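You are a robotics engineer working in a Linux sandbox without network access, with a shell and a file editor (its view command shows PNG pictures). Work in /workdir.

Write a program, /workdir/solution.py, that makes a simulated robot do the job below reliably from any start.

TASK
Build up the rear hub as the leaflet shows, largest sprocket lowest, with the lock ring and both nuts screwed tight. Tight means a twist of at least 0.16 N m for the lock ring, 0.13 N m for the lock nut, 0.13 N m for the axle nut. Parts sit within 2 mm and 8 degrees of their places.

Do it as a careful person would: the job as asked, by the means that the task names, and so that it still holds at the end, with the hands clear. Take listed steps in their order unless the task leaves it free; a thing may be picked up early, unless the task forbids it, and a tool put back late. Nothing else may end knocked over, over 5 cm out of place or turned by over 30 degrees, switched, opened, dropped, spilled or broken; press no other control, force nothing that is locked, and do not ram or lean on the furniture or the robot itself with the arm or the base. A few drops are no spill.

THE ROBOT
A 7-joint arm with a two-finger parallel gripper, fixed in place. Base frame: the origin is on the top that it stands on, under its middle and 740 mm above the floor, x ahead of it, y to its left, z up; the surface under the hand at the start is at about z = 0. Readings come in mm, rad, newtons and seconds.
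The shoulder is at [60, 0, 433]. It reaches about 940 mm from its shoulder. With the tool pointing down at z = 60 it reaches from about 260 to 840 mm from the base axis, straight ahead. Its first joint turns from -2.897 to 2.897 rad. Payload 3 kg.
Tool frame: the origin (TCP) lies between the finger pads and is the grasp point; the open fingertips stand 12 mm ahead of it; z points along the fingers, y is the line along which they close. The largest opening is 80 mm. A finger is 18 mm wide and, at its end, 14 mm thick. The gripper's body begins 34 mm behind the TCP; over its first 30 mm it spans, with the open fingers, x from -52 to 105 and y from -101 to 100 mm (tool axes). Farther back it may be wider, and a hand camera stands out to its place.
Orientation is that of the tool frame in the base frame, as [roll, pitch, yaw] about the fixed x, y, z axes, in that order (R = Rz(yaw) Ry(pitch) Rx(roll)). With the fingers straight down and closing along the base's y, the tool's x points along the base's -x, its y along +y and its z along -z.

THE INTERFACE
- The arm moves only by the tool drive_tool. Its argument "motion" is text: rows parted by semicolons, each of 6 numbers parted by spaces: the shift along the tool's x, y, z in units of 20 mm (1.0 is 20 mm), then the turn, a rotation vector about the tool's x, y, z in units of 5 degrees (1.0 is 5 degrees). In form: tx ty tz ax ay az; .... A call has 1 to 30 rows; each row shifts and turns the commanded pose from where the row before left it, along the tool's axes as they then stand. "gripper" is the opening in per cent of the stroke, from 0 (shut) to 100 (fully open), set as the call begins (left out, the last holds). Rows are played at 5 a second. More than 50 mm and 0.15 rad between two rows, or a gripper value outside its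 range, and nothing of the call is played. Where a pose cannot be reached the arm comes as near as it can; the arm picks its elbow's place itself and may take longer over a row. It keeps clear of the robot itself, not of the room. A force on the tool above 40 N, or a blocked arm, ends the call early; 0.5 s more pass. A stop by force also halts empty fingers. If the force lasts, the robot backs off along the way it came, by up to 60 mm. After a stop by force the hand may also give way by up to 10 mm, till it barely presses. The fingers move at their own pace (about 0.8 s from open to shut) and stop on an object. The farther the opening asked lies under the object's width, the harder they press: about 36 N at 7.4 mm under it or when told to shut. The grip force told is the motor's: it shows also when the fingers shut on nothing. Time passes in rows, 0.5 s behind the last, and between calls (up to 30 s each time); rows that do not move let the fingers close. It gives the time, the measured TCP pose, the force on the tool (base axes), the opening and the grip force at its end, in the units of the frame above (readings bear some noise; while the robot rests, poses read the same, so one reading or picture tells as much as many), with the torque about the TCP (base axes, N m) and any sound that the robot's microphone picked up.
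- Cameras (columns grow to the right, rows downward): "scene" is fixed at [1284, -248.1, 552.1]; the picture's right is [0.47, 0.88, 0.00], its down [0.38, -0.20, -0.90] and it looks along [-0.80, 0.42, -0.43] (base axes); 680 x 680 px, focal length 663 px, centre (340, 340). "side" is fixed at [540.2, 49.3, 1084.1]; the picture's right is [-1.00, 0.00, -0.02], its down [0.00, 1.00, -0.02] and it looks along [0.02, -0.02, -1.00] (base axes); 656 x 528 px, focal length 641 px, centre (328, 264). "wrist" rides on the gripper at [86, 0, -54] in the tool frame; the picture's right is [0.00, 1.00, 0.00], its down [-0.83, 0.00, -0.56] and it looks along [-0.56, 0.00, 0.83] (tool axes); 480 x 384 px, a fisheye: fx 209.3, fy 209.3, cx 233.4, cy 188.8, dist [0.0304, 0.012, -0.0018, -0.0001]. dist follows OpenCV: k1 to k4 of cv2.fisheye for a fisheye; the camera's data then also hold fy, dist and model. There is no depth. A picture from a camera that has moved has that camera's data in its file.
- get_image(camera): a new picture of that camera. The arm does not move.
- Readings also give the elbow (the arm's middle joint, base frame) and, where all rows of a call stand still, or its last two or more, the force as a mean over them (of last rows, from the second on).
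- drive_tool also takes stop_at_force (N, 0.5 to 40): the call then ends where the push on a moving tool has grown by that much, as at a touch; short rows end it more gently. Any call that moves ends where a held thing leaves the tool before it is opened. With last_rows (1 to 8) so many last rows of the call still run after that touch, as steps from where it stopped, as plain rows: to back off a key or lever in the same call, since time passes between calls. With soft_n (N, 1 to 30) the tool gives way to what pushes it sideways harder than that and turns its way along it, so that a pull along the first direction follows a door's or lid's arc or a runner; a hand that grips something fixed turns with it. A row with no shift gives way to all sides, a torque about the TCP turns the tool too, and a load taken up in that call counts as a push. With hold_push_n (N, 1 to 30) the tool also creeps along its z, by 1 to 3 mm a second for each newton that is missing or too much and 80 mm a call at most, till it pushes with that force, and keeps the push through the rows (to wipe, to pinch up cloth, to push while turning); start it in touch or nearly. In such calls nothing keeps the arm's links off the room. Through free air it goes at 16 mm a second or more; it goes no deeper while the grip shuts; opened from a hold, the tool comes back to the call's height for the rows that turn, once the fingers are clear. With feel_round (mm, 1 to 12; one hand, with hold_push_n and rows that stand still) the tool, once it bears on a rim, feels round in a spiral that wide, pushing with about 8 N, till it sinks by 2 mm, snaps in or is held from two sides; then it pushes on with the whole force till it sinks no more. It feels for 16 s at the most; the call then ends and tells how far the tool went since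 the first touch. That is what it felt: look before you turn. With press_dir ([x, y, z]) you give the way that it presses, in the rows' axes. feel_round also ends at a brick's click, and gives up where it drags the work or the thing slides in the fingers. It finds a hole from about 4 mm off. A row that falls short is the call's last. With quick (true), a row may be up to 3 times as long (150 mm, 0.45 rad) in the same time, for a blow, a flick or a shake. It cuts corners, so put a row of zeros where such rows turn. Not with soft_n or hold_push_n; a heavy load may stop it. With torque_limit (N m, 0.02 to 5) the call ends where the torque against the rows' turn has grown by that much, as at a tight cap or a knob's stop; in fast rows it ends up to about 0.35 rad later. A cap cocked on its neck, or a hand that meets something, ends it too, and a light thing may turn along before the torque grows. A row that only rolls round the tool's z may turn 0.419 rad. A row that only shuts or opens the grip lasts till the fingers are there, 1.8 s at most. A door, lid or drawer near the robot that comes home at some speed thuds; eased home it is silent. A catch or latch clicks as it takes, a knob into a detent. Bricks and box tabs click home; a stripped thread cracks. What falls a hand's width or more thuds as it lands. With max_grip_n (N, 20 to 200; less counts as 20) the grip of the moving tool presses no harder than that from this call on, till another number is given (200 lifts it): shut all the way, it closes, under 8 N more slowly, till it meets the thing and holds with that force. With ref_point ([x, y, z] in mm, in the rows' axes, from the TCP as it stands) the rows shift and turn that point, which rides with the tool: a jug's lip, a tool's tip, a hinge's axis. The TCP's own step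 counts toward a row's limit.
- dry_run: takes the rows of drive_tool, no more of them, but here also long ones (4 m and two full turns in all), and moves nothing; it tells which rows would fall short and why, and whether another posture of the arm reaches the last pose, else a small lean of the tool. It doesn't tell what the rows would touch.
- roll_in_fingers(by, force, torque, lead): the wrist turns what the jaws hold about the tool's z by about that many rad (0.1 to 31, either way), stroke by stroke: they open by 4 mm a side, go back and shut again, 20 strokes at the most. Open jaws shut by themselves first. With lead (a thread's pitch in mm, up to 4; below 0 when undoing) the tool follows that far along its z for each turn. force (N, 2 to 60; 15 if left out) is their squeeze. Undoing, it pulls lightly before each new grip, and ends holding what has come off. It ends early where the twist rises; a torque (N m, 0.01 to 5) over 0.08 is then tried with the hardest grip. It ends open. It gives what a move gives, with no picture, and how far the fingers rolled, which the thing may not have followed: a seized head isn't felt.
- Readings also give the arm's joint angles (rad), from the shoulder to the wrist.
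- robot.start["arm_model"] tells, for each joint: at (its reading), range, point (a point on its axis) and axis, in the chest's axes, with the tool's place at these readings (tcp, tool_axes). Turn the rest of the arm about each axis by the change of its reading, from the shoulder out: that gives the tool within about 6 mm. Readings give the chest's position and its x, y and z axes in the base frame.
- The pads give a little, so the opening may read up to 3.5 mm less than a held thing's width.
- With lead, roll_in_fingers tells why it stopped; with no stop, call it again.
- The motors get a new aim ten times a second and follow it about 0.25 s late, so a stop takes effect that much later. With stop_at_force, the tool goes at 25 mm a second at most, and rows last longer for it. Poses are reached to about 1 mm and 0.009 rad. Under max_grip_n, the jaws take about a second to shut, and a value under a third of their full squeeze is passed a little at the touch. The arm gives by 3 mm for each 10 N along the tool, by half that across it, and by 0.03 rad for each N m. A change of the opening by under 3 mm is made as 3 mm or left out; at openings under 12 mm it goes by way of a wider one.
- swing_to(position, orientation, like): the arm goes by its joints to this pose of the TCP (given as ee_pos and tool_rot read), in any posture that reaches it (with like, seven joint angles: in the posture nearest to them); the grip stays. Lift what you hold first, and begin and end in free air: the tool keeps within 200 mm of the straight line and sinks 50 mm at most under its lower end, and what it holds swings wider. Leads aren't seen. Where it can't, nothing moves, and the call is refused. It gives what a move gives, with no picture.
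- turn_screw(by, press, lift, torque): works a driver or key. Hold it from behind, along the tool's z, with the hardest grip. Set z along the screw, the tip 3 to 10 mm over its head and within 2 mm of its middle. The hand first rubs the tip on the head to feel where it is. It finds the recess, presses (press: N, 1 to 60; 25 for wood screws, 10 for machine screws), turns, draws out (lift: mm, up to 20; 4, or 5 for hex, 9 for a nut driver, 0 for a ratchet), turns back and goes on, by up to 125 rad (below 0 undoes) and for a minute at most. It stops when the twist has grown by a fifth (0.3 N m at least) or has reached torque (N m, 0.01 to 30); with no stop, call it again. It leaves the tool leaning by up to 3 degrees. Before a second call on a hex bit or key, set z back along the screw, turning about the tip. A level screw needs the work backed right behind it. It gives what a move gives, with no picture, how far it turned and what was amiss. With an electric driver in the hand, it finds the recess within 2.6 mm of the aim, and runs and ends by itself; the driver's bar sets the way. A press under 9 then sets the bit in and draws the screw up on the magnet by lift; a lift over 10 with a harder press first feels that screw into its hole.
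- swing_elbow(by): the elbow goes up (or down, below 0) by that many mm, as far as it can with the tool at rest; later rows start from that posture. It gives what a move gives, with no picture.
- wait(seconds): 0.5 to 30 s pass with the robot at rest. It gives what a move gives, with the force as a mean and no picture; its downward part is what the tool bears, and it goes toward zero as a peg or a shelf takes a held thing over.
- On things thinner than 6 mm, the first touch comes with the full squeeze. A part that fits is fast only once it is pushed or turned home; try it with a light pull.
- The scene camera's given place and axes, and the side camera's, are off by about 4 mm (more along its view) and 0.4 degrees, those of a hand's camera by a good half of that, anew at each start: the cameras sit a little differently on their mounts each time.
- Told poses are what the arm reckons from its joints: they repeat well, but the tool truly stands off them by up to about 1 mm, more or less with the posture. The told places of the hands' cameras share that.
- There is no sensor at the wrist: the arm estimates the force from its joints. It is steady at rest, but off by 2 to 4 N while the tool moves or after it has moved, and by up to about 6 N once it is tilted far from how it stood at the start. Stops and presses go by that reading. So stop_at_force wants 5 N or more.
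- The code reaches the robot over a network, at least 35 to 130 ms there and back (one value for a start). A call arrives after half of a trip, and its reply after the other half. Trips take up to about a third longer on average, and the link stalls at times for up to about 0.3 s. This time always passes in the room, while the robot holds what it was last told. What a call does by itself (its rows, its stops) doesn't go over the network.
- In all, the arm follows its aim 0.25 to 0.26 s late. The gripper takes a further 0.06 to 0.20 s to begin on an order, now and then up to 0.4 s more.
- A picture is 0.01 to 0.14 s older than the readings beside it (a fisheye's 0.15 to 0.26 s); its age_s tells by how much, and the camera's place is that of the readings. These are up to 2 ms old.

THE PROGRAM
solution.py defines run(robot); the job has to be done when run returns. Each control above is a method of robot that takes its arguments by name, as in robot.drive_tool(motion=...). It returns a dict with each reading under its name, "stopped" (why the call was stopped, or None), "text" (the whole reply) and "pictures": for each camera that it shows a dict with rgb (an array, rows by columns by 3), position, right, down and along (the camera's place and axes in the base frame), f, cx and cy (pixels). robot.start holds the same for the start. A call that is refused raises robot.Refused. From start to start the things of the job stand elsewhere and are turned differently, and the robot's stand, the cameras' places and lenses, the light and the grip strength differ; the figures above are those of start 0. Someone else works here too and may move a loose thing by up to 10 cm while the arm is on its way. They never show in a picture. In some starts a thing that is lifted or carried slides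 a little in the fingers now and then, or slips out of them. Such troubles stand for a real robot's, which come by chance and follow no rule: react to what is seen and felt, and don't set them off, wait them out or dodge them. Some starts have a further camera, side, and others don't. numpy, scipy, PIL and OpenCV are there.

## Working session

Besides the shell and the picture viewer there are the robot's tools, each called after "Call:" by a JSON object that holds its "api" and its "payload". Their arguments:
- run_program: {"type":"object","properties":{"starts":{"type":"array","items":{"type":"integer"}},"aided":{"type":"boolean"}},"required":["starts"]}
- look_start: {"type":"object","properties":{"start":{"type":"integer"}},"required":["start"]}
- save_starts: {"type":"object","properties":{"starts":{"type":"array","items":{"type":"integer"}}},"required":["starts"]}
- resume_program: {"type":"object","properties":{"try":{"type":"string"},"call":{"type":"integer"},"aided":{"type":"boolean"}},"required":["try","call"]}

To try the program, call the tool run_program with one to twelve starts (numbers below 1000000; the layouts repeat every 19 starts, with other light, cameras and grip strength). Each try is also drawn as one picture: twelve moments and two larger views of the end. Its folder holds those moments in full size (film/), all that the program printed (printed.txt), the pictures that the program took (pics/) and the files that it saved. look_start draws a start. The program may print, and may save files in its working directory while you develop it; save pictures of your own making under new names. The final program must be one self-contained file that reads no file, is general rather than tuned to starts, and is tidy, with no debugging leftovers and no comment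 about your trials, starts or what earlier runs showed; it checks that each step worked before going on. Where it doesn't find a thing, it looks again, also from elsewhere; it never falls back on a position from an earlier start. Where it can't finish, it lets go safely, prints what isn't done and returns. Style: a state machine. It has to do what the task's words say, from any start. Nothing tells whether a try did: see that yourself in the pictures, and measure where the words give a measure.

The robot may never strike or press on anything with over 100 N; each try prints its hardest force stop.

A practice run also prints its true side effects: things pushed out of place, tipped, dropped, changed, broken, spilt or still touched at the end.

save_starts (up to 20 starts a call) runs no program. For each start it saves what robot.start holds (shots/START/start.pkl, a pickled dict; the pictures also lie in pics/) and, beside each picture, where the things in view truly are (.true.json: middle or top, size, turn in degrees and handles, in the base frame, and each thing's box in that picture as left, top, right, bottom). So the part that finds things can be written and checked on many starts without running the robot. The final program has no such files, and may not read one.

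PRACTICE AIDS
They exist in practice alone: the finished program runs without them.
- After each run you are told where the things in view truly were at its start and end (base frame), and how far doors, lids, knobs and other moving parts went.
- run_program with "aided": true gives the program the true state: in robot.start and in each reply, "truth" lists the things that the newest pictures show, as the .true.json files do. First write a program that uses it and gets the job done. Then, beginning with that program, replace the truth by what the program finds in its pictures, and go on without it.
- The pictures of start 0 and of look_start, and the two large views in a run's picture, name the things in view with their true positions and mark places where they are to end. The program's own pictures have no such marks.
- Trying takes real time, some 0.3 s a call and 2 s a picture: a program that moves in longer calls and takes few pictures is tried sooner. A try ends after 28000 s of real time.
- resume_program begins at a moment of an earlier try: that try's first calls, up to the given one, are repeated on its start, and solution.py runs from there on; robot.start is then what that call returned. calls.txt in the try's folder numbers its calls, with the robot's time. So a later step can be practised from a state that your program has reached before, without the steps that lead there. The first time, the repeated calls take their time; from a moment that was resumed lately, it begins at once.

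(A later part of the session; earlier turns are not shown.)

```bash
cd /workdir; sed -n 420,800p src/60_job.py
```

```text
        note('gripped', arm.opening, arm.reply['finger_force'], (inverse(arm.T) @ part.pose)[:3, 3])
        if not self.holding():
            raise Trouble('the fingers have missed the %s' % part.name)
        held = inverse(arm.T) @ part.pose
        if self.is_pinched():
            held = pose(held[:3, 3] * (1, 0, 1), axes(np.sign(held[1, 2]) * EY, held[:3, 0]))
        elif width > part.radius:
            held[1, 3] = 0
        self.held, part.pose = held, None
        self.furnish()
        arm.load, arm.level = load_balls(part, held), self.is_pinched()
        arm.rise(lift, 5)

    def pinch_plate(self):
        arm, part = self.arm, self.part
        options = []
        for flip, off in itertools.product((1, -1), (0, -15, 15, -25, 25)):
            grip = face_grip(part, bearing(part.pose[2, :2]) + off, flip)
            T, across = part.pose @ grip, part.pose[:3, 2]
            poses = [shifted(T, 32 * EZ + side * 65 * across) for side in (-1, 1)] + [shifted(T, 32 * EZ), T, shifted(T, 110 * EZ)]
            if self.room.hand_clearance(poses, hand_balls(18), (part.name,)).min() > 3:
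                options.append((abs(off) / 50, poses, grip))
        _, poses, grip = arm.choose(options)
        arm.go(poses)
        pictures = [arm.look()]
        arm.move(poses[1], rest=1, opening=18)
        pictures.append(arm.look())
        T = self.aim_at(pictures, (1.5, 1.5, 1, 1, 0.3, 2), grip)
        arm.move(shifted(T, 32 * EZ))
        arm.settle(T, 0.35)
        self.close_on(2 * part.below, 110)
        return self.thread_plate

    def rim_reach(self, most):
        """How far the fingertips may stand under the part while it is let onto the splines."""
        floor = max(other.seat + other.above for other in self.stack if other.kind != 'spacer')
        return float(np.clip(157 - floor, 4.2, most))

    def take_across(self, grips, width):
        """Grip the part across its diameter with the best of the (cost, grip)s."""
        arm, part = self.arm, self.part
        opening = min(80, width + 14)
        rise = 12 + (part.radius if abs(part.pose[2, 2]) < 0.5 else 2)
        options = []
        for cost, grip in grips:
            T = part.pose @ grip
            way = [shifted(T, height * EZ) for height in np.linspace(0, rise, 4)]
            clear = self.room.hand_clearance(way, hand_balls(opening), (part.name,)).min()
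            low = self.lowest(0, min(80, width + 8), grip) if clear > 1.5 else None
            if low is not None:
                options.append((cost + 0.1 * max(0, 6 - clear) + 0.1 * max(0, low - max(155, part.seat + 0.5)), [way[-1], T], grip))
        _, poses, grip = arm.choose(options)
        if arm.opening < opening - 3:
            arm.grip(opening)
        arm.go(poses)
        arm.grip(opening)
        arm.settle(self.aim_at([arm.look()], (1.5, 1.5, 0.7, 1, 1, 2), grip), 0.35)
        self.close_on(width, rise)

    def take_cog(self):
        part = self.part
        up = bearing(part.pose[2, :2])
        arounds = [a for a in valleys(part) + 90 if abs((a - up + 180) % 360 - 180) < 25]
        reach = self.rim_reach(12)
        self.take_across([(abs(lean + 2 * reach - 78) / 60 + abs((a - up + 180) % 360 - 180) / 60, rim_grip(a, lean, reach))
                          for a in arounds for lean in range(50, 76, 5)], 2 * part.radius)
        return self.thread_ring

    def take_spacer(self):
        self.take_across([(abs(lean - 50) / 60 + abs(off) / 200, rim_grip(side + off, lean, self.rim_reach(9)))
                          for side in (90, 270) for off in (0, 15, -15, 30, -30, 45, -45) for lean in (42, 46, 50, 55)], 41)
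        return self.thread_ring

    def small_opening(self):
        return 2 * self.part.radius + (10 if self.part.kind == 'nut' else 8)

    def plan_small(self, grips, opening):
        """The way to a small part for the best of the (cost, grip)s, that grip and the opening; None if none will do."""
        arm, part = self.arm, self.part
        balls, whim = hand_balls(opening), 0.15 * max(0, self.setbacks - 1)
        grips = sorted([(cost + RNG.uniform(0, whim), grip) for cost, grip in grips], key=lambda option: option[0])
        for first in range(0, min(len(grips), 150), 30):
            options = []
            for cost, grip in grips[first:first + 30]:
                T = part.pose @ grip
                hover = T @ pose((0, 0, -40))
                clear = self.room.hand_clearance([between(T, hover, s) for s in (0.1, 0.3, 0.55, 1)], balls, (part.name,)).min()
                for roll, back in ((100, 0), (-100, 0), (50, 0), (-50, 0), (50, 50), (-50, 50), (0, 50)) if clear > 1 else ():
                    aside = hover @ pose((0, 0, -back), turn(EZ, roll))
                    if self.room.hand_clearance([between(hover, aside, s) for s in (0.35, 0.7, 1)], balls).min() > min(6, clear):
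                        extra = 0.2 * max(0, 3 - clear) + 30 / (abs(roll) + 40) + back / 200 + 0.1 * gap(aside, arm.T)[1]
                        options.append((cost + extra, [aside, hover, T, shifted(T, 60 * EZ)], grip, opening))
            try:
                return arm.choose(sorted(options, key=lambda option: option[0])[:60])[1:]
            except Trouble:
                continue
        return None

    def take_small(self, poses, grip, opening):
        """Look at a small part from two sides and take it."""
        arm, part = self.arm, self.part
        arm.grip(opening)
        tilt = 0.01 if part.pose[2, 2] > 0.995 else 3
        T = self.aim_at(self.look_twice(poses), (1.5, 1.5, 0.7 + tilt / 3, tilt, tilt, 5 if part.kind == 'nut' else 0.01), grip)
        arm.approach(T @ pose((0, 0, -25)))
        arm.settle(T, 0.35, -7 * T[:3, 2])
        self.close_on(2 * part.radius, 60)

    def take_upright(self):
        part, opening = self.part, self.small_opening()
        grips = [(0, grip) for grip in upright_grips(part) if self.arm.kin.stretch(part.pose @ grip) < 0.985
                 and self.room.hand_clearance(part.pose @ grip, hand_balls(opening), (part.name,))[0] > 0.5]
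        plan = self.plan_small(grips, opening) if part.pose[2, 2] > 0.995 else None
        if plan is None:
            return self.take_slanted
        self.take_small(*plan)
        return self.carry

    def rate_slanted(self, opening, offset):
        """(cost, grip)s for the small part as it lies, each as deep as there is room, the hand offset along its jaws."""
        part, grips = self.part, []
        shut = hand_balls(2 * part.radius)
        balls = np.vstack([hand_balls(opening), shut[np.abs(shut[:, 2] - 4) < 8]])
        for shallow in slanted_grips(part):
            deeper = np.array([shallow @ pose((0, 0, reach)) for reach in np.arange(-1, 7.1, 0.5)])
            stretch = self.arm.kin.stretch(part.pose @ deeper[6])
            if stretch > 0.995 or pad_overlap(part, deeper[-1]) < 1.5:
                continue
            clear = self.room.hand_clearance(part.pose @ deeper @ pose((0, offset, 0)), balls, (part.name,))
            options = [(4 * max(0, 1 - pad_overlap(part, grip) / 5) + abs(inverse(grip)[0, 3]) / 12 + off_flats(part, grip) / 2
                        + 20 * max(0, stretch - 0.96) + standing_pose(part, grip, shut)[0], grip @ pose((0, offset, 0)))
                       for grip in deeper[np.cumprod(clear > 0.8).astype(bool)][::-4] if pad_overlap(part, grip) > 1.5]
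            grips += [min(options, key=lambda option: option[0])] if options else []
        return grips

    def take_slanted(self):
        """Take a small part that lies tilted, on its side or far out, to stand it on the board.
        Where there is no room for the hand over it, the wide open jaws gather it in from one side."""
        part, opening = self.part, self.small_opening()
        plan = self.plan_small(self.rate_slanted(opening, 0), opening)
        if plan is None:
            plan = self.plan_small([grip for side in (-1, 1) for grip in self.rate_slanted(80, side * (36.5 - part.radius))], 80)
        if plan is None:
            return self.shove
        self.take_small(*plan)
        return self.stand_up

    def rate_leaned(self, grip_at, leans, pressing=False):
        """(cost, grip)s from all round a thin part, each reaching as far under it as there is room; their width and opening.
        Where there is no room under the part, pressing fingertips bear on the ground."""
        part, rated = self.part, []
        across = grip_at is diameter_grip
        width = 2 * part.radius if across else part.radius - 16.4
        opening, most = min(80, width + (8 if across else 10)), self.rim_reach(7) if across and not part.small else 4.5
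        reaches, balls = np.r_[np.linspace(most, 3.5, 3), part.below + 1.7], hand_balls(opening)
        for towards, side, lean in itertools.product(valleys(part), (90,) if across else (90, -90), leans):
            grips = np.array([grip_at(part, towards, side, lean, reach) for reach in reaches])
            tools = part.pose @ grips
            tools[-1, 2, 3] += 3
            free = np.flatnonzero(self.room.hand_clearance(tools, balls, (part.name,)) > (1.5, 1.5, 1.5, 0.5 if pressing else np.inf))
            stretch = self.arm.kin.stretch(tools[0])
            if len(free) and stretch < 0.995:
                rated.append(((0, 0.1, 0.3, 0.8)[free[0]] + abs(lean - leans[0]) / 30 + 10 * max(0, stretch - 0.9), grips[free[0]]))
        return rated, width, opening

    def rate_pinches(self):
        part = self.part
        grips = [face_grip(part, around, flip) for around in range(0, 360, 10) for flip in (1, -1)]
        clear = self.room.hand_clearance(part.pose @ np.array(grips), hand_balls(14), (part.name,))
        return [(1 + (part.pose @ grip)[2, 2], grip) for grip, room in zip(grips, clear) if room > 2], 2 * part.below, 14

    def fallen_grips(self):
        """The kinds of grip for a thin part that has left its holder, the most useful first."""
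        part, leaned, upright = self.part, (45, 53, 60, 38), (0, 10, -10, 20, -20, 30)
        if part.kind in ('cog', 'spacer'):
            yield self.rate_leaned(diameter_grip, leaned[:3])
        if part.disc:
            yield self.rate_pinches()
        if part.kind == 'plate':
            yield self.rate_leaned(edge_grip, leaned)
        else:
            yield self.rate_leaned(diameter_grip, upright, True)
        if not part.small:
            yield self.rate_leaned(edge_grip, upright, True)
        if part.disc:
            yield self.rate_leaned(edge_grip, leaned, True)

    def take_fallen(self):
        """Take a disc, a spacer or the washer as it lies; every third time, with the next best kind of grip."""
        arm, part = self.arm, self.part
        self.grabs += 1
        plans = ((self.plan_small(grips, opening), width, opening) for grips, width, opening in self.fallen_grips())
        plans = list(itertools.islice((found for found in plans if found[0]), 1 + (self.grabs % 3 == 0)))
        if not plans:
            return self.shove
        plan, width, opening = plans[-1]
        note('fallen', len(plans), width)
        arm.grip(opening)
        T = self.aim_at(self.look_twice(plan[0]), (1.5, 1.5, 1, 2, 2, 2 if part.disc else 0.01), plan[1])
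        note('grip', plan[1][:3, 3], plan[1][:3, 2], 'tool z', T[:3, 2])
        arm.approach(T @ pose((0, 0, -25)))
        last_way = -3.5 * T[:3, 2] if width < 3 else 3.5 * EZ
        arm.settle(shifted(T, last_way), 0.35, -7 * T[:3, 2])
        stopped = arm.drive(shifted(arm.aim, -last_way), step=1, stop_at_force=6)
        note('touch', stopped, arm.T[:3, 3] - T[:3, 3], arm.reply['force'])
        self.close_on(width, 90 if T[2, 3] > 100 else 60)
        return self.carry

    def shove(self):
        """Push a part that offers no grip towards open ground with the shut fingers."""
        arm, part, options = self.arm, self.part, []
        centre, rim, balls = part.pose[:3, 3], apply(part.pose, circle(part.radius, 0, 24)), hand_balls(0)
        outward, body = unit(centre - apply(self.board, (0, -30, 0))), balls[balls[:, 2] < -30]
        for point in RNG.choice(rim, 2000) if centre[2] < 100 else ():
            way, lean = heading(bearing(centre - point) + RNG.uniform(-65, 65)), RNG.uniform(0, 35)
            R = turn(heading(RNG.uniform(0, 360)), lean) @ turn(EZ, RNG.uniform(0, 360)) @ DOWN
            start = pose(point - 20 * way - 12 * R[:, 2], R)
            low = max(point[2] - 3, ground(apply(inverse(self.board), point)) + 0.8)
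            start[2, 3] += low - (apply(start, balls[:, :3])[:, 2] - balls[:, 3]).min()
            above, end = start @ pose((0, 0, -45)), shifted(start, 40 * way)
            down, along = ([between(start, T, share) for share in (0, 0.25, 0.5, 0.75, 1)] for T in (above, end))
            if (self.room.hand_clearance(along[::-2], balls, (part.name,)).min() > 0.5 and self.room.hand_clearance(down, balls).min() > 0.5
                    and self.room.hand_clearance(along, balls, (part.name,)).min() > 0.5 and self.room.hand_clearance(down + along, body).min() > 5):
                there = np.vstack([rim[::3], centre + circle(30, 105, 8)]) + 30 * way
                crowded = np.clip(15 - self.room.distance(there, ('table', 'board', part.name)), 0, 30).mean()
                options.append((crowded / 4 + 0.3 * way @ outward + lean / 100 + RNG.uniform(0, 0.3), [above, start, end]))
        above, start, end = poses = arm.choose(options)[1]
        arm.grip(0)
        arm.go(poses)
        if not arm.drive(start, step=3, stop_at_force=6):
            arm.drive(end, step=3, stop_at_force=8)
            arm.move(start, step=15)
        arm.move(above)
        part.pose = shifted(part.pose, 0.75 * (end - start)[:3, 3])
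        raise Trouble('the %s offers no grip' % part.name)

    def plan_slot(self, opening):
        """The way down into a free slot with the held disc, and back out of it."""
        arm, part = self.arm, self.part
        up, options = bearing(-self.held[2, :2]), []
        slots = [other for other in self.parts if other.disc and (other is part or other in self.stack)]
        for slot, yaw, off in itertools.product(slots, (0, 180), (0, -15, 15, -30, 30)):
            standing = pose((*slot.home[:2, 3], 9 + part.radius), turn(EZ, yaw) @ turn(EX, 90) @ turn(EZ, 90 - up + off))
            T = self.board @ standing @ inverse(self.held)
            poses = [shifted(T, 45 * EZ), T, T @ pose((0, 0, -35))]
            if self.room.hand_clearance(poses, hand_balls(opening)).min() > 1.5:
                options.append(((slot.radius - part.radius) / 40 + abs(off) / 40 + 0.1 * gap(T, arm.T)[1], poses))
        return arm.choose(options)[1]

    def stand_in_slot(self):
        """Stand a disc that can't be threaded as it is held in a free slot, to take it anew."""
        arm, part = self.arm, self.part
        self.misfits = -1
        if not self.is_pinched():
            self.measure_held([arm.look()])
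        opening = min(80, self.width + 10)
        poses = self.plan_slot(opening)
        arm.go(poses)
        T, across, height, error = poses[1], self.board[:3, 1], 28, 0.0
        foot = (T @ self.held)[:3, 3] - part.radius * EZ
        untried = []
        for _ in range(40):
            untried = untried or sorted(np.arange(-3.6, 3.7, 0.3), key=abs)
            shift = untried[0] - error
            arm.move(shifted(arm.aim, 3 * EZ), shifted(T, shift * across + height * EZ))
            arm.push(height + 4, 5)
            reached, height = (apply(arm.T @ inverse(T), foot) - foot) @ across, arm.T[2, 3] - T[2, 3] + 3
            note('slot', untried[0], reached, height - 3, arm.reply['force'], arm.opening)
            if height < 14.5:
                break
            untried, error = [place for place in untried if abs(place - reached) > 0.18], (error + reached - shift) / 2
        else:
            arm.move(poses[0])
            raise Trouble('the %s does not go into a slot' % part.name)
        part.pose = arm.T @ self.held
        arm.grip(opening)
        self.let_go()
        arm.move(arm.aim @ pose((0, 0, -35)), step=15)
        return self.locate

    def stages(self):
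        """(cost, point of the board)s where the held part can be laid down: the thin ones go on top of holders."""
        part = self.part
        if not part.small:
            blocks = [(0.2 * i, (*other.home[:2, 3], 25)) for i, other in enumerate(self.parts[:2]) if other in self.stack]
            return blocks + [(0.1, (x, 40.5, 28)) for x in (147.5, 222.5) if part.kind == 'plate']
        points = apply(self.board, [(x, y, 16) for x, y in STAGES])
        return [(max(0, 60 - room) / 30, (x, y, BOARD_TOP))
                for (x, y), point, room in zip(STAGES, points, self.room.distance(points, ('table', 'board')))
                if room > 35 and self.arm.kin.stretch(pose(point, DOWN)) < 0.95]

    def stand_up(self):
        """Set the held part down on its base at a place where it can be taken well."""
        arm, part = self.arm, self.part
        _, tool = standing_pose(part, inverse(self.held), hand_balls(arm.opening))
        opening, options = min(80, self.width + 13), []
        for (cost, point), yaw in itertools.product(self.stages(), range(0, 360, 30)):
            T = self.board @ pose(point, turn(EZ, yaw)) @ tool
            if self.room.hand_clearance(shifted(T, 5 * EZ), hand_balls(opening))[0] > 4:
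                options.append((cost + 0.1 * gap(T, arm.T)[1], [shifted(T, 40 * EZ), T]))
        above, T = arm.choose(options)[1]
        arm.go([above, T])
        arm.settle(shifted(T, 4 * EZ), 0.5)
        stopped = arm.push(4.5, 5, 1)
        note('set down', stopped, arm.T[:3, 3] - T[:3, 3])
        laid = arm.T @ self.held
        arm.grip(opening)
        self.let_go()
        arm.rise(35)
        self.presses += 1
        if not part.small:
            part.pose = laid
            return self.locate
        if not self.identify(laid[:3, 3], [part]) or self.presses > 4:
            raise Trouble('the %s does not stand where it was put' % part.name)
        return self.fetch

    def carry(self):
        """Go on with what is in the hand."""
        part = self.part
        lean = angle_between(self.held[:3, 2], -EZ)
        if part.small:
            return self.onto_axle if lean < 5.7 else self.stand_up
        if self.is_pinched():
            return self.thread_plate if part.kind == 'plate' and self.misfits < 1 else self.stand_in_slot
        if lean < 34.5:
            return self.stand_up
        return self.stand_in_slot if part.disc and (self.width < part.radius or self.misfits > 1) else self.thread_ring

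    def let_go(self):
        self.held, self.arm.load, self.arm.level = None, np.zeros((0, 4)), False

    # ------------------------------------------------------------ states: onto the axle

    def measure_small(self, picture):
        """Where a small part sits in the fingers; its size is left free, so that it tells nothing of the depth.
        Tells whether it is there at all: the jaws hardly feel the soft seal."""
        part, held = self.part, self.held

        def place(x):
            return pose(held[:3, 3] + x[:3], rotmat(np.radians(x[3:6])) @ held[:3, :3])

        sight = Sight(picture, part.shape, lambda x: picture.tool @ place(x) @ np.diag([1 + x[6]] * 3 + [1]), self.blockers(picture, part.name))
        spin = 4 if part.kind == 'nut' else 0.01
        close, wide = (Fit([sight], (0.3 * size, 0.5, 0.7 * size, 1, 2 * size, spin, 0.03), search=3000) for size in (1, 4))
        note('held', close, place(close.x)[:3, 3])
        note('wide', wide, place(wide.x)[:3, 3])
        if wide.score > max(0.35, close.score + 0.08):
            self.held = place(wide.x * (1, 0, 1, 0, 1, 1, 0))
        elif close.score > 0.3:
            self.held = place(close.x * (1, 0, 1, 0, 0, 1, 0))
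        return not part.soft or self.arm.reply['finger_force'] > 1.5 or max(close.score, wide.score) > 0.25

    def onto_axle(self):
        """Bring a small part over the axle's tip, and look at both."""
        arm, part = self.arm, self.part
        above, options = TIP + part.below + 5, []
        for phase, roll in itertools.product(range(0, 360, 30), (-90, 90)):
            poses = [self.tool_for(above, phase + roll), self.tool_for(above, phase), self.tool_for(part.seat, phase)]
            options.append((0.1 * gap(poses[0], arm.T)[1], poses, phase))
        _, poses, part.phase = arm.choose(options)
        pictures = self.look_twice(poses)
        self.measure_hub(pictures)
        if not self.measure_small(pictures[-1]):
            raise Trouble('the %s is not in the hand' % part.name)
        return self.slide_on

    def slide_on(self):
        """Push the part down the axle; where it lands on the tip, feel round for it."""
        arm, part = self.arm, self.part
        into_freehub = part.seat < COLLAR
        entry = (RIM if into_freehub else TIP) + part.below
        if into_freehub:
            arm.move(self.tool_for(TIP + part.below + 5, part.phase), self.tool_for(entry + 8, part.phase), step=20)
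        arm.settle(self.tool_for(entry + 2.5, part.phase))
        stopped = arm.push(entry + 3.5 - part.seat)
        note('pushed', stopped, self.held_on_hub(), 'entry', entry, 'seat', part.seat, arm.reply['force'], arm.opening)
        if self.held_on_hub()[2] > entry + (1.5 if into_freehub else -4):
            arm.feel(3 + min(self.setbacks, 2))
            note('felt', self.held_on_hub(), arm.reply['stopped'][:60])
            if self.held_on_hub()[2] > entry + (1.5 if into_freehub else -3):
```

```bash
cd /workdir; sed -n 800,1170p src/60_job.py
```

```text
            if self.held_on_hub()[2] > entry + (1.5 if into_freehub else -3):
                raise Trouble('the %s does not go on' % part.name)
        part.pose = arm.T @ self.held
        arm.grip(self.small_opening())
        self.let_go()
        return self.screw_down if part.twist else self.check_on_axle

    def over_axle(self, height):
        """The tool pointing down the axle with its fingertips at this height, rolled as it is now."""
        return pose(apply(self.hub, (0, 0, height + 12)), axes(-EZ, self.arm.aim[:3, 0]))

    def screw_down(self):
        """Run the ring or nut down its thread until the twist rises, and tighten it well past what is asked.
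        Jaws that slip over a tight nut's corners roll on without a stop."""
        arm, part = self.arm, self.part
        height, reach = part.pose[2, 3] - self.hub[2, 3], min(part.below, part.above) - 1.5
        felt, why = 0, ''
        for _ in range(8):
            arm.settle(self.over_axle(max(height, part.seat) - reach), 0.5, 2 * EZ)
            firm = 'twist' in why
            rolled, why = arm.roll(0.6, 40, part.twist + 0.14) if firm else arm.roll(15, 15, part.twist + 0.05)
            note('rolled', rolled, why, 'height', height, 'tcp', apply(inverse(self.hub), arm.T[:3, 3]))
            height -= rolled * THREAD_PITCH / (2 * np.pi)
            felt += 'twist' in why
            if felt == 2 or 'nothing' in why or (felt and not firm and not why):
                break
        part.tight = felt > 0
        return self.check_on_axle

    def find_on_axle(self, picture):
        """(score, height) of a small part on the axle: on its seat unless it shows clearly higher up."""
        part, found = self.part, []
        blockers = self.blockers(picture, part.name)
        for height, spin in itertools.product(np.arange(part.seat, TIP + part.below, 2.5), (0, 20, 40) if part.kind == 'nut' else (0,)):
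            start = self.hub @ pose((0, 0, height), turn(EZ, spin))
            tilt = 0.5 if height == part.seat else 4
            fit = Fit([Sight(picture, part.shape, lambda x, T=start: T @ nudge(x), blockers)], (0.2, 0.2, 1, tilt, tilt, 8), search=400, rounds=2)
            found.append((fit.score + 0.06 * (height == part.seat), height + fit.x[2]))
        note('on axle', max(found), np.array([f[0] for f in found]))
        return max(found)

    def check_on_axle(self):
        arm, part = self.arm, self.part
        arm.grip(max(arm.opening, 45))
        arm.move(self.over_axle(TIP + 8), step=25, rest=1)
        picture = arm.look()
        part.pose = self.hub @ pose((0, 0, part.seat))
        self.furnish()
        self.measure_hub([picture])
        score, height = self.find_on_axle(picture)
        if score < 0.38:
            raise Trouble('the %s is not on the axle' % part.name)
        part.pose = self.hub @ pose((0, 0, height))
        if height < part.seat + 1.5 and (part.tight or not part.twist):
            return self.count_in
        self.presses += 1
        if self.presses > 4:
            raise Trouble('the %s does not go home' % part.name)
        return self.screw_down if part.twist else self.press_down_axle

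    def press_down_axle(self):
        """Push a part that has caught on the axle down, a fingertip on either side."""
        arm, part = self.arm, self.part
        arm.grip(13)
        arm.settle(self.over_axle(TIP + 3))
        arm.push(TIP + 4 - part.seat - part.above, 10)
        return self.check_on_axle

    def count_in(self):
        self.stack.append(self.part)
        self.furnish()
        return self.next_part

    # ------------------------------------------------------------ states: onto the freehub

    def tool_for(self, height, phase, x=0.0, y=0.0):
        """The tool pose that puts the held part on the hub's axis at this height."""
        return self.hub @ pose((x, y, height), turn(EZ, phase)) @ inverse(self.held)

    def lowest(self, phase, opening, grip=None):
        """The least height to which the open hand can bring the part."""
        heights = np.arange(RIM + 2, max(self.part.seat, 140), -0.5)
        T = self.hub @ pose(R=turn(EZ, phase)) @ (inverse(self.held) if grip is None else grip)
        clear = self.room.hand_clearance([shifted(T, height * EZ) for height in heights], hand_balls(opening))
        free = np.cumprod(clear > 0.6).astype(bool)
        return heights[free][-1] if free[0] else None

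    def plan_threading(self, opening, before, after):
        """Choose from which side the hand brings the part; before and after are its offsets (tool frame)."""
        part, options = self.part, []
        for phase in np.arange(0, 360, SPLINE if part.teeth else 20):
            low = self.lowest(phase, opening)
            if low is not None:
                above, deep = self.tool_for(TIP + 12, phase), self.tool_for(low, phase)
                poses = [above @ pose(before), above, deep, deep @ pose(after), shifted(deep @ pose(after), 70 * EZ)]
                options.append((0.1 * max(0, low - 155) + 0.1 * gap(above, self.arm.T)[1], poses, phase))
        _, poses, part.phase = self.arm.choose(options)
        self.arm.go(poses)

    def held_on_hub(self):
        """Where the held part's origin is in the hub's frame."""
        return apply(inverse(self.hub), (self.arm.T @ self.held)[:3, 3])

    def work_onto_splines(self, low):
        """Push the held part down the freehub; where it catches, circle and twist it under a light load."""
        arm, part = self.arm, self.part
        arm.settle(self.tool_for(RIM + 3, part.phase))
        slack = arm.aim @ inverse(arm.T)
        x = y = 0.0
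        for size in (1.0, 1.4, 1.4, 1.9, 1.9, 2.5, 2.5, None):
            here = self.held_on_hub()
            stopped = arm.push(here[2] + 0.5 - low)
            here = self.held_on_hub()
            note('   ->', stopped, here, 'low', low, arm.reply['force'])
            if here[2] < low + 0.8 or here[2] < 154:
                return
            if size is None:
                break
            if here[2] < RIM - 1.8:
                x, y, size = here[0], here[1], 0.5
            spiral = [(*heading(40 * i)[:2] * size * min(1, i / 12), 0) for i in range(1, 20)]
            twists = [(0, 0, share * (1.5 + size)) for share in (0.5, 1, 0.5, 0, -0.5, -1, -0.5, 0)] if part.teeth else [(0, 0, 0)]
            arm.drive(*[slack @ self.tool_for(here[2] - 1.0, part.phase + spin, x + dx, y + dy)
                        for dx, dy, spin in spiral + twists], stop_at_force=12)
            note('   wiggle', self.held_on_hub(), arm.reply['force'], arm.opening)
        if here[2] > 156.5:
            raise Trouble('the %s does not go on' % part.name)

    def thread_plate(self):
        arm, part = self.arm, self.part
        after = (0, 0, -26)
        self.plan_threading(1.8, (-47, 0, -37), after)
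        pictures = [arm.look()]
        arm.move(self.tool_for(TIP + 12, part.phase), rest=1)
        pictures.append(arm.look())
        self.measure_hub(pictures)
        arm.move(self.tool_for(TIP + 12, part.phase), self.tool_for(RIM + 8, part.phase), step=25, rest=1)
        pictures.append(arm.look())
        self.measure_hub(pictures)
        self.work_onto_splines(max(self.lowest(part.phase, 1.8), 150))
        arm.grip(5.5)
        released = arm.aim
        arm.move(released @ pose(after), step=8)
        over = shifted(released @ pose((0, 0, -10)), 22 * EZ)
        arm.move(shifted(arm.aim, 22 * EZ), over, opening=1, rest=1)
        stopped = arm.drive(shifted(over, (self.hub[2, 3] + part.seat + 18 - over[2, 3]) * EZ), step=4, stop_at_force=8)
        note('tap', stopped, arm.T[2, 3] - part.seat)
        arm.move(shifted(released @ pose((0, 0, -20)), 45 * EZ), rest=1)
        return self.check_seat

    def measure_held(self, pictures):
        """Where the part sits in the fingers: it may have turned or tipped there. Tells by how many degrees."""
        part, held = self.part, self.held
        spin, search = (3, 2000) if part.disc else (0.1, 4000)

        def bias(start):
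            return -np.degrees(gap(held, start)[1]) / 1500

        starts = [turned(held, EZ, a) for a in part.spins]
        score, found = self.best_fit(pictures, starts, (1.5, 1.5, 1, 3, 3, spin), bias, search=search)
        if score < (0.42 if part.disc else 0.65):
            starts = [turned(turned(held, held[1, :3], tilt), EZ, a) for tilt in range(-40, 41, 10) for a in part.spins]
            score, found = max((score, found), self.best_fit(pictures, starts, (2.5, 2.5, 2, 4, 4, spin), bias, search=search),
                               key=lambda result: result[0])
        note('held', score, (inverse(held) @ found)[:3, 3], np.degrees(rotvec(held[:3, :3].T @ found[:3, :3])))
        if score < 0.3:
            raise Trouble('the %s is not in the hand' % part.name)
        self.held = found
        self.arm.load = load_balls(part, found)
        return np.degrees(gap(held, found)[1])

    def thread_ring(self):
        arm, part = self.arm, self.part
        opening = min(80, 2 * part.radius + 8)
        back = self.held[:3, :3] @ unit(inverse(self.held)[:3, :3] @ -EZ * (1, 1, 0))
        after = 30 * self.held[:3, 2] + 75 * back
        if self.misfits:
            pictures = [arm.look()]
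            self.measure_held(pictures)
            self.held = self.respin(pictures, self.held)
        self.plan_threading(opening, 55 * back, 0 * after)
        pictures = [arm.look()]
        arm.move(self.tool_for(TIP + 12, part.phase), rest=1)
        pictures.append(arm.look())
        slid = self.measure_held(pictures)
        self.measure_hub(pictures)
        if slid > 8:
            self.plan_threading(opening, 0 * back, 0 * back)
        arm.move(self.tool_for(TIP + 12, part.phase), self.tool_for(RIM + 8, part.phase), step=25, rest=1)
        pictures.append(arm.look())
        if self.measure_held(pictures[-1:]) > 8:
            raise Trouble('the %s has shifted in the fingers' % part.name)
        self.measure_hub(pictures)
        self.work_onto_splines(min(self.lowest(part.phase, opening) or RIM, RIM - 0.5))
        arm.grip(opening)
        arm.move(shifted(arm.aim, 25 * EZ), arm.aim @ pose(after), rest=1)
        return self.check_seat

    def find_on_freehub(self, pictures):
        """The part's pose in the hub's frame, on its seat or caught higher up; None if it is not there."""
        part, fits = self.part, []
        blockers = [self.blockers(picture, part.name) for picture in pictures]
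        for height in np.arange(part.seat, RIM + 4, 3.0):
            start = self.hub @ pose((0, 0, height), turn(EZ, part.phase))
            tilt = 1.0 if height == part.seat else 5.0
            sights = [Sight(picture, part.shape, lambda x, T=start: T @ nudge(x), solids) for picture, solids in zip(pictures, blockers)]
            fits.append(Fit(sights, (0.4, 0.4, 1.2, tilt, tilt, 1.5), search=600, rounds=2, most=400))
        best = max(fits, key=lambda fit: fit.score)
        note('seat', best, np.array([fit.score for fit in fits]))
        if best.score > (0.28 if part.disc else 0.55):
            return inverse(self.hub) @ best.sights[0].place(best.x)
        cocked = [turned(self.hub @ pose((0, 0, RIM - tilt / 5), turn(heading(a), tilt)), EZ, spin)
                  for tilt in (0, 14, 28) for a in range(0, 360 if tilt else 1, 45) for spin in part.spins]
        score, found = self.best_fit(pictures, cocked, (2, 2, 3, 6, 6, 3), search=600, rounds=2, most=300)
        return inverse(self.hub) @ found if score > (0.42 if part.disc else 0.62) else None

    def check_seat(self):
        arm, part = self.arm, self.part
        self.let_go()
        picture = arm.look()
        part.pose = self.hub @ pose((0, 0, part.seat))
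        self.furnish()
        self.measure_hub([picture])
        found = self.find_on_freehub([picture])
        if found is None:
            raise Trouble('the %s is not on the hub' % part.name)
        part.pose = self.hub @ found
        self.furnish()
        if found[2, 3] < part.seat + (1.6 if part.seat < 155 else 1.0):
            return self.count_in
        self.presses += 1
        if self.presses > 12:
            raise Trouble('the %s does not go home' % part.name)
        return self.take_fallen if self.presses % 4 == 0 and found[2, 3] > 153 else self.press_down

    def press_down(self):
        """Push a part that has caught on the splines down, one finger on its high side."""
        arm, part = self.arm, self.part
        found, opening = inverse(self.hub) @ part.pose, 36.5
        options = []
        for around, lean in itertools.product(range(0, 360, 15), (45, 55)):
            R = rim_grip(around, lean, 5)[:3, :3]
            tips = pose(-R @ (-9, 0, 12), R)
            above, deep = (self.hub @ shifted(tips, height * EZ) for height in (RIM + 14, part.seat + part.above))
            if self.room.hand_clearance([above, shifted(deep, 3 * EZ)], hand_balls(opening), (part.name,)).min() > 0.5:
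                options.append((abs(unit(found[:2, 2]) @ heading(around)[:2]), [above, deep], None))
        _, (above, deep), _ = arm.choose(options)
        arm.grip(opening)
        arm.go([above, deep])
        stopped = arm.drive(deep, step=3, stop_at_force=14)
        note('press', stopped, arm.T[2, 3] - deep[2, 3])
        arm.move(shifted(arm.aim, 1.5 * EZ))
        arm.grip(50)
        arm.move(above, rest=1)
        return self.check_seat

    # ------------------------------------------------------------ states: when a step has failed

    def recover(self):
        """Get the hand into the open, and go on from where the part really is."""
        arm, part = self.arm, self.part
        if part is None:
            return self.survey
        arm.grip(None)
        if self.held is not None and self.holding() and (not part.soft or self.measure_small(arm.look())):
            self.misfits += 1
            if np.hypot(*self.held_on_hub()[:2]) < 15:
                arm.move(shifted(arm.aim, max(0, TIP + part.below + 10 - self.held_on_hub()[2]) * EZ), step=10)
            self.follow_hub()
            return self.carry
        if self.held is not None:
            part.pose = arm.T @ self.held
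        self.let_go()
        arm.grip(max(arm.opening, min(80, self.width + 12)))
        if np.linalg.norm((arm.T - self.hub)[:2, 3]) > 70:
            arm.rise(120 - arm.aim[2, 3])
        self.lose_sight()
        self.follow_hub()
        return self.locate

    def lose_sight(self):
        if self.part.pose is not None:
            self.last, self.part.pose = self.part.pose, None
        self.furnish()

    def look_at_hub(self):
        """A picture of the hub's top from aslant above."""
        top = apply(self.hub, (0, 0, RIM))
        near = bearing(self.arm.T[:3, 3] + 80 * self.arm.T[:3, 0] - top)
        return self.arm.view(top, [top + 85 * heading(near + a) + 150 * EZ for a in (0, 60, -60, 120, -120, 180)])

    def locate(self):
        """The part is not in the hand: look on the hub, where it last was, and in its holder, before searching the bench."""
        arm, part = self.arm, self.part
        self.lose_sight()
        if self.last is not None and np.linalg.norm((self.last - self.hub)[:2, 3]) < 70:
            picture = self.look_at_hub()
            self.measure_hub([picture])
            if part.small:
                score, height = self.find_on_axle(picture)
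                if score > 0.38:
                    part.pose = self.hub @ pose((0, 0, height))
                    arm.grip(self.small_opening() + 10)
                    arm.go([self.over_axle(TIP + 8), self.over_axle(RIM)])
                    return self.check_on_axle
            elif self.find_on_freehub([picture]) is not None:
                return self.check_seat
        if part.disc:
            return self.search_disc
        if part.home is not None:
            home = self.board @ part.home
            leaning = [pose(home[:3, 3] + part.radius * (far * heading(a) - 0.27 * EZ), turn(heading(a + 90), 33))
                       for a in range(0, 360, 30) for far in (0.5, 0.95)]
            score, found = self.best_fit(self.look_round(home[:3, 3], (270,)), [home] + leaning, (2.5, 2.5, 2, 6, 6, 0.01),
                                         lambda start: 0.05 * (start is home))
            if score > 0.55:
                part.pose = found
                self.furnish()
                return self.fetch
        if self.last is not None:
            self.spots.insert(0, (1.0, part.look, self.resting(part, self.last[:3, 3], np.eye(3))[:3, 3]))
        return self.search

    def lay_down(self):
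        """Let go of what is still held, as low over a free part of the board as the hand gets."""
        arm, part, options = self.arm, self.part, []
        for (x, y), yaw in itertools.product(STAGES, range(0, 360, 45)):
            lying = self.resting(part, apply(self.board, (x, y + 20, 0)), turn(EZ, yaw) @ (arm.T @ self.held)[:3, :3])
            way = [shifted(lying @ inverse(self.held), height * EZ) for height in range(120, -1, -4)]
            free = np.cumprod(self.room.hand_clearance(way, hand_balls(80)) > 2).sum()
            if free:
                options.append(((len(way) - free) / 5, [way[0], way[free - 1]]))
        above, low = poses = arm.choose(options)[1]
        arm.go(poses)
        arm.push(gap(above, low)[0], 6, 4)

    def open_hand(self):
        self.arm.grip(80 if self.held is not None else None)
        self.let_go()

    def draw_back(self):
        out = self.room.escape(self.arm.aim, self.arm.balls())
        self.arm.move(out)
        self.arm.rise(320 - out[2, 3])

    def finish(self):
        """Leave the hand empty and clear of the work, and tell how the job stands."""
        for step in [self.lay_down] * (self.held is not None and self.holding()) + [self.open_hand, self.draw_back]:
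            try:
                step()
            except (Trouble, self.arm.robot.Refused) as trouble:
                print('While ending: %s.' % trouble)
        missing = [part.name for part in self.parts if part not in self.stack]
        print('Not fitted: %s (%s).' % (', '.join(missing), self.trouble) if missing else 'The hub is built up.')


def note(*things):
    pass


def run(robot):
    Job(robot).run()
```

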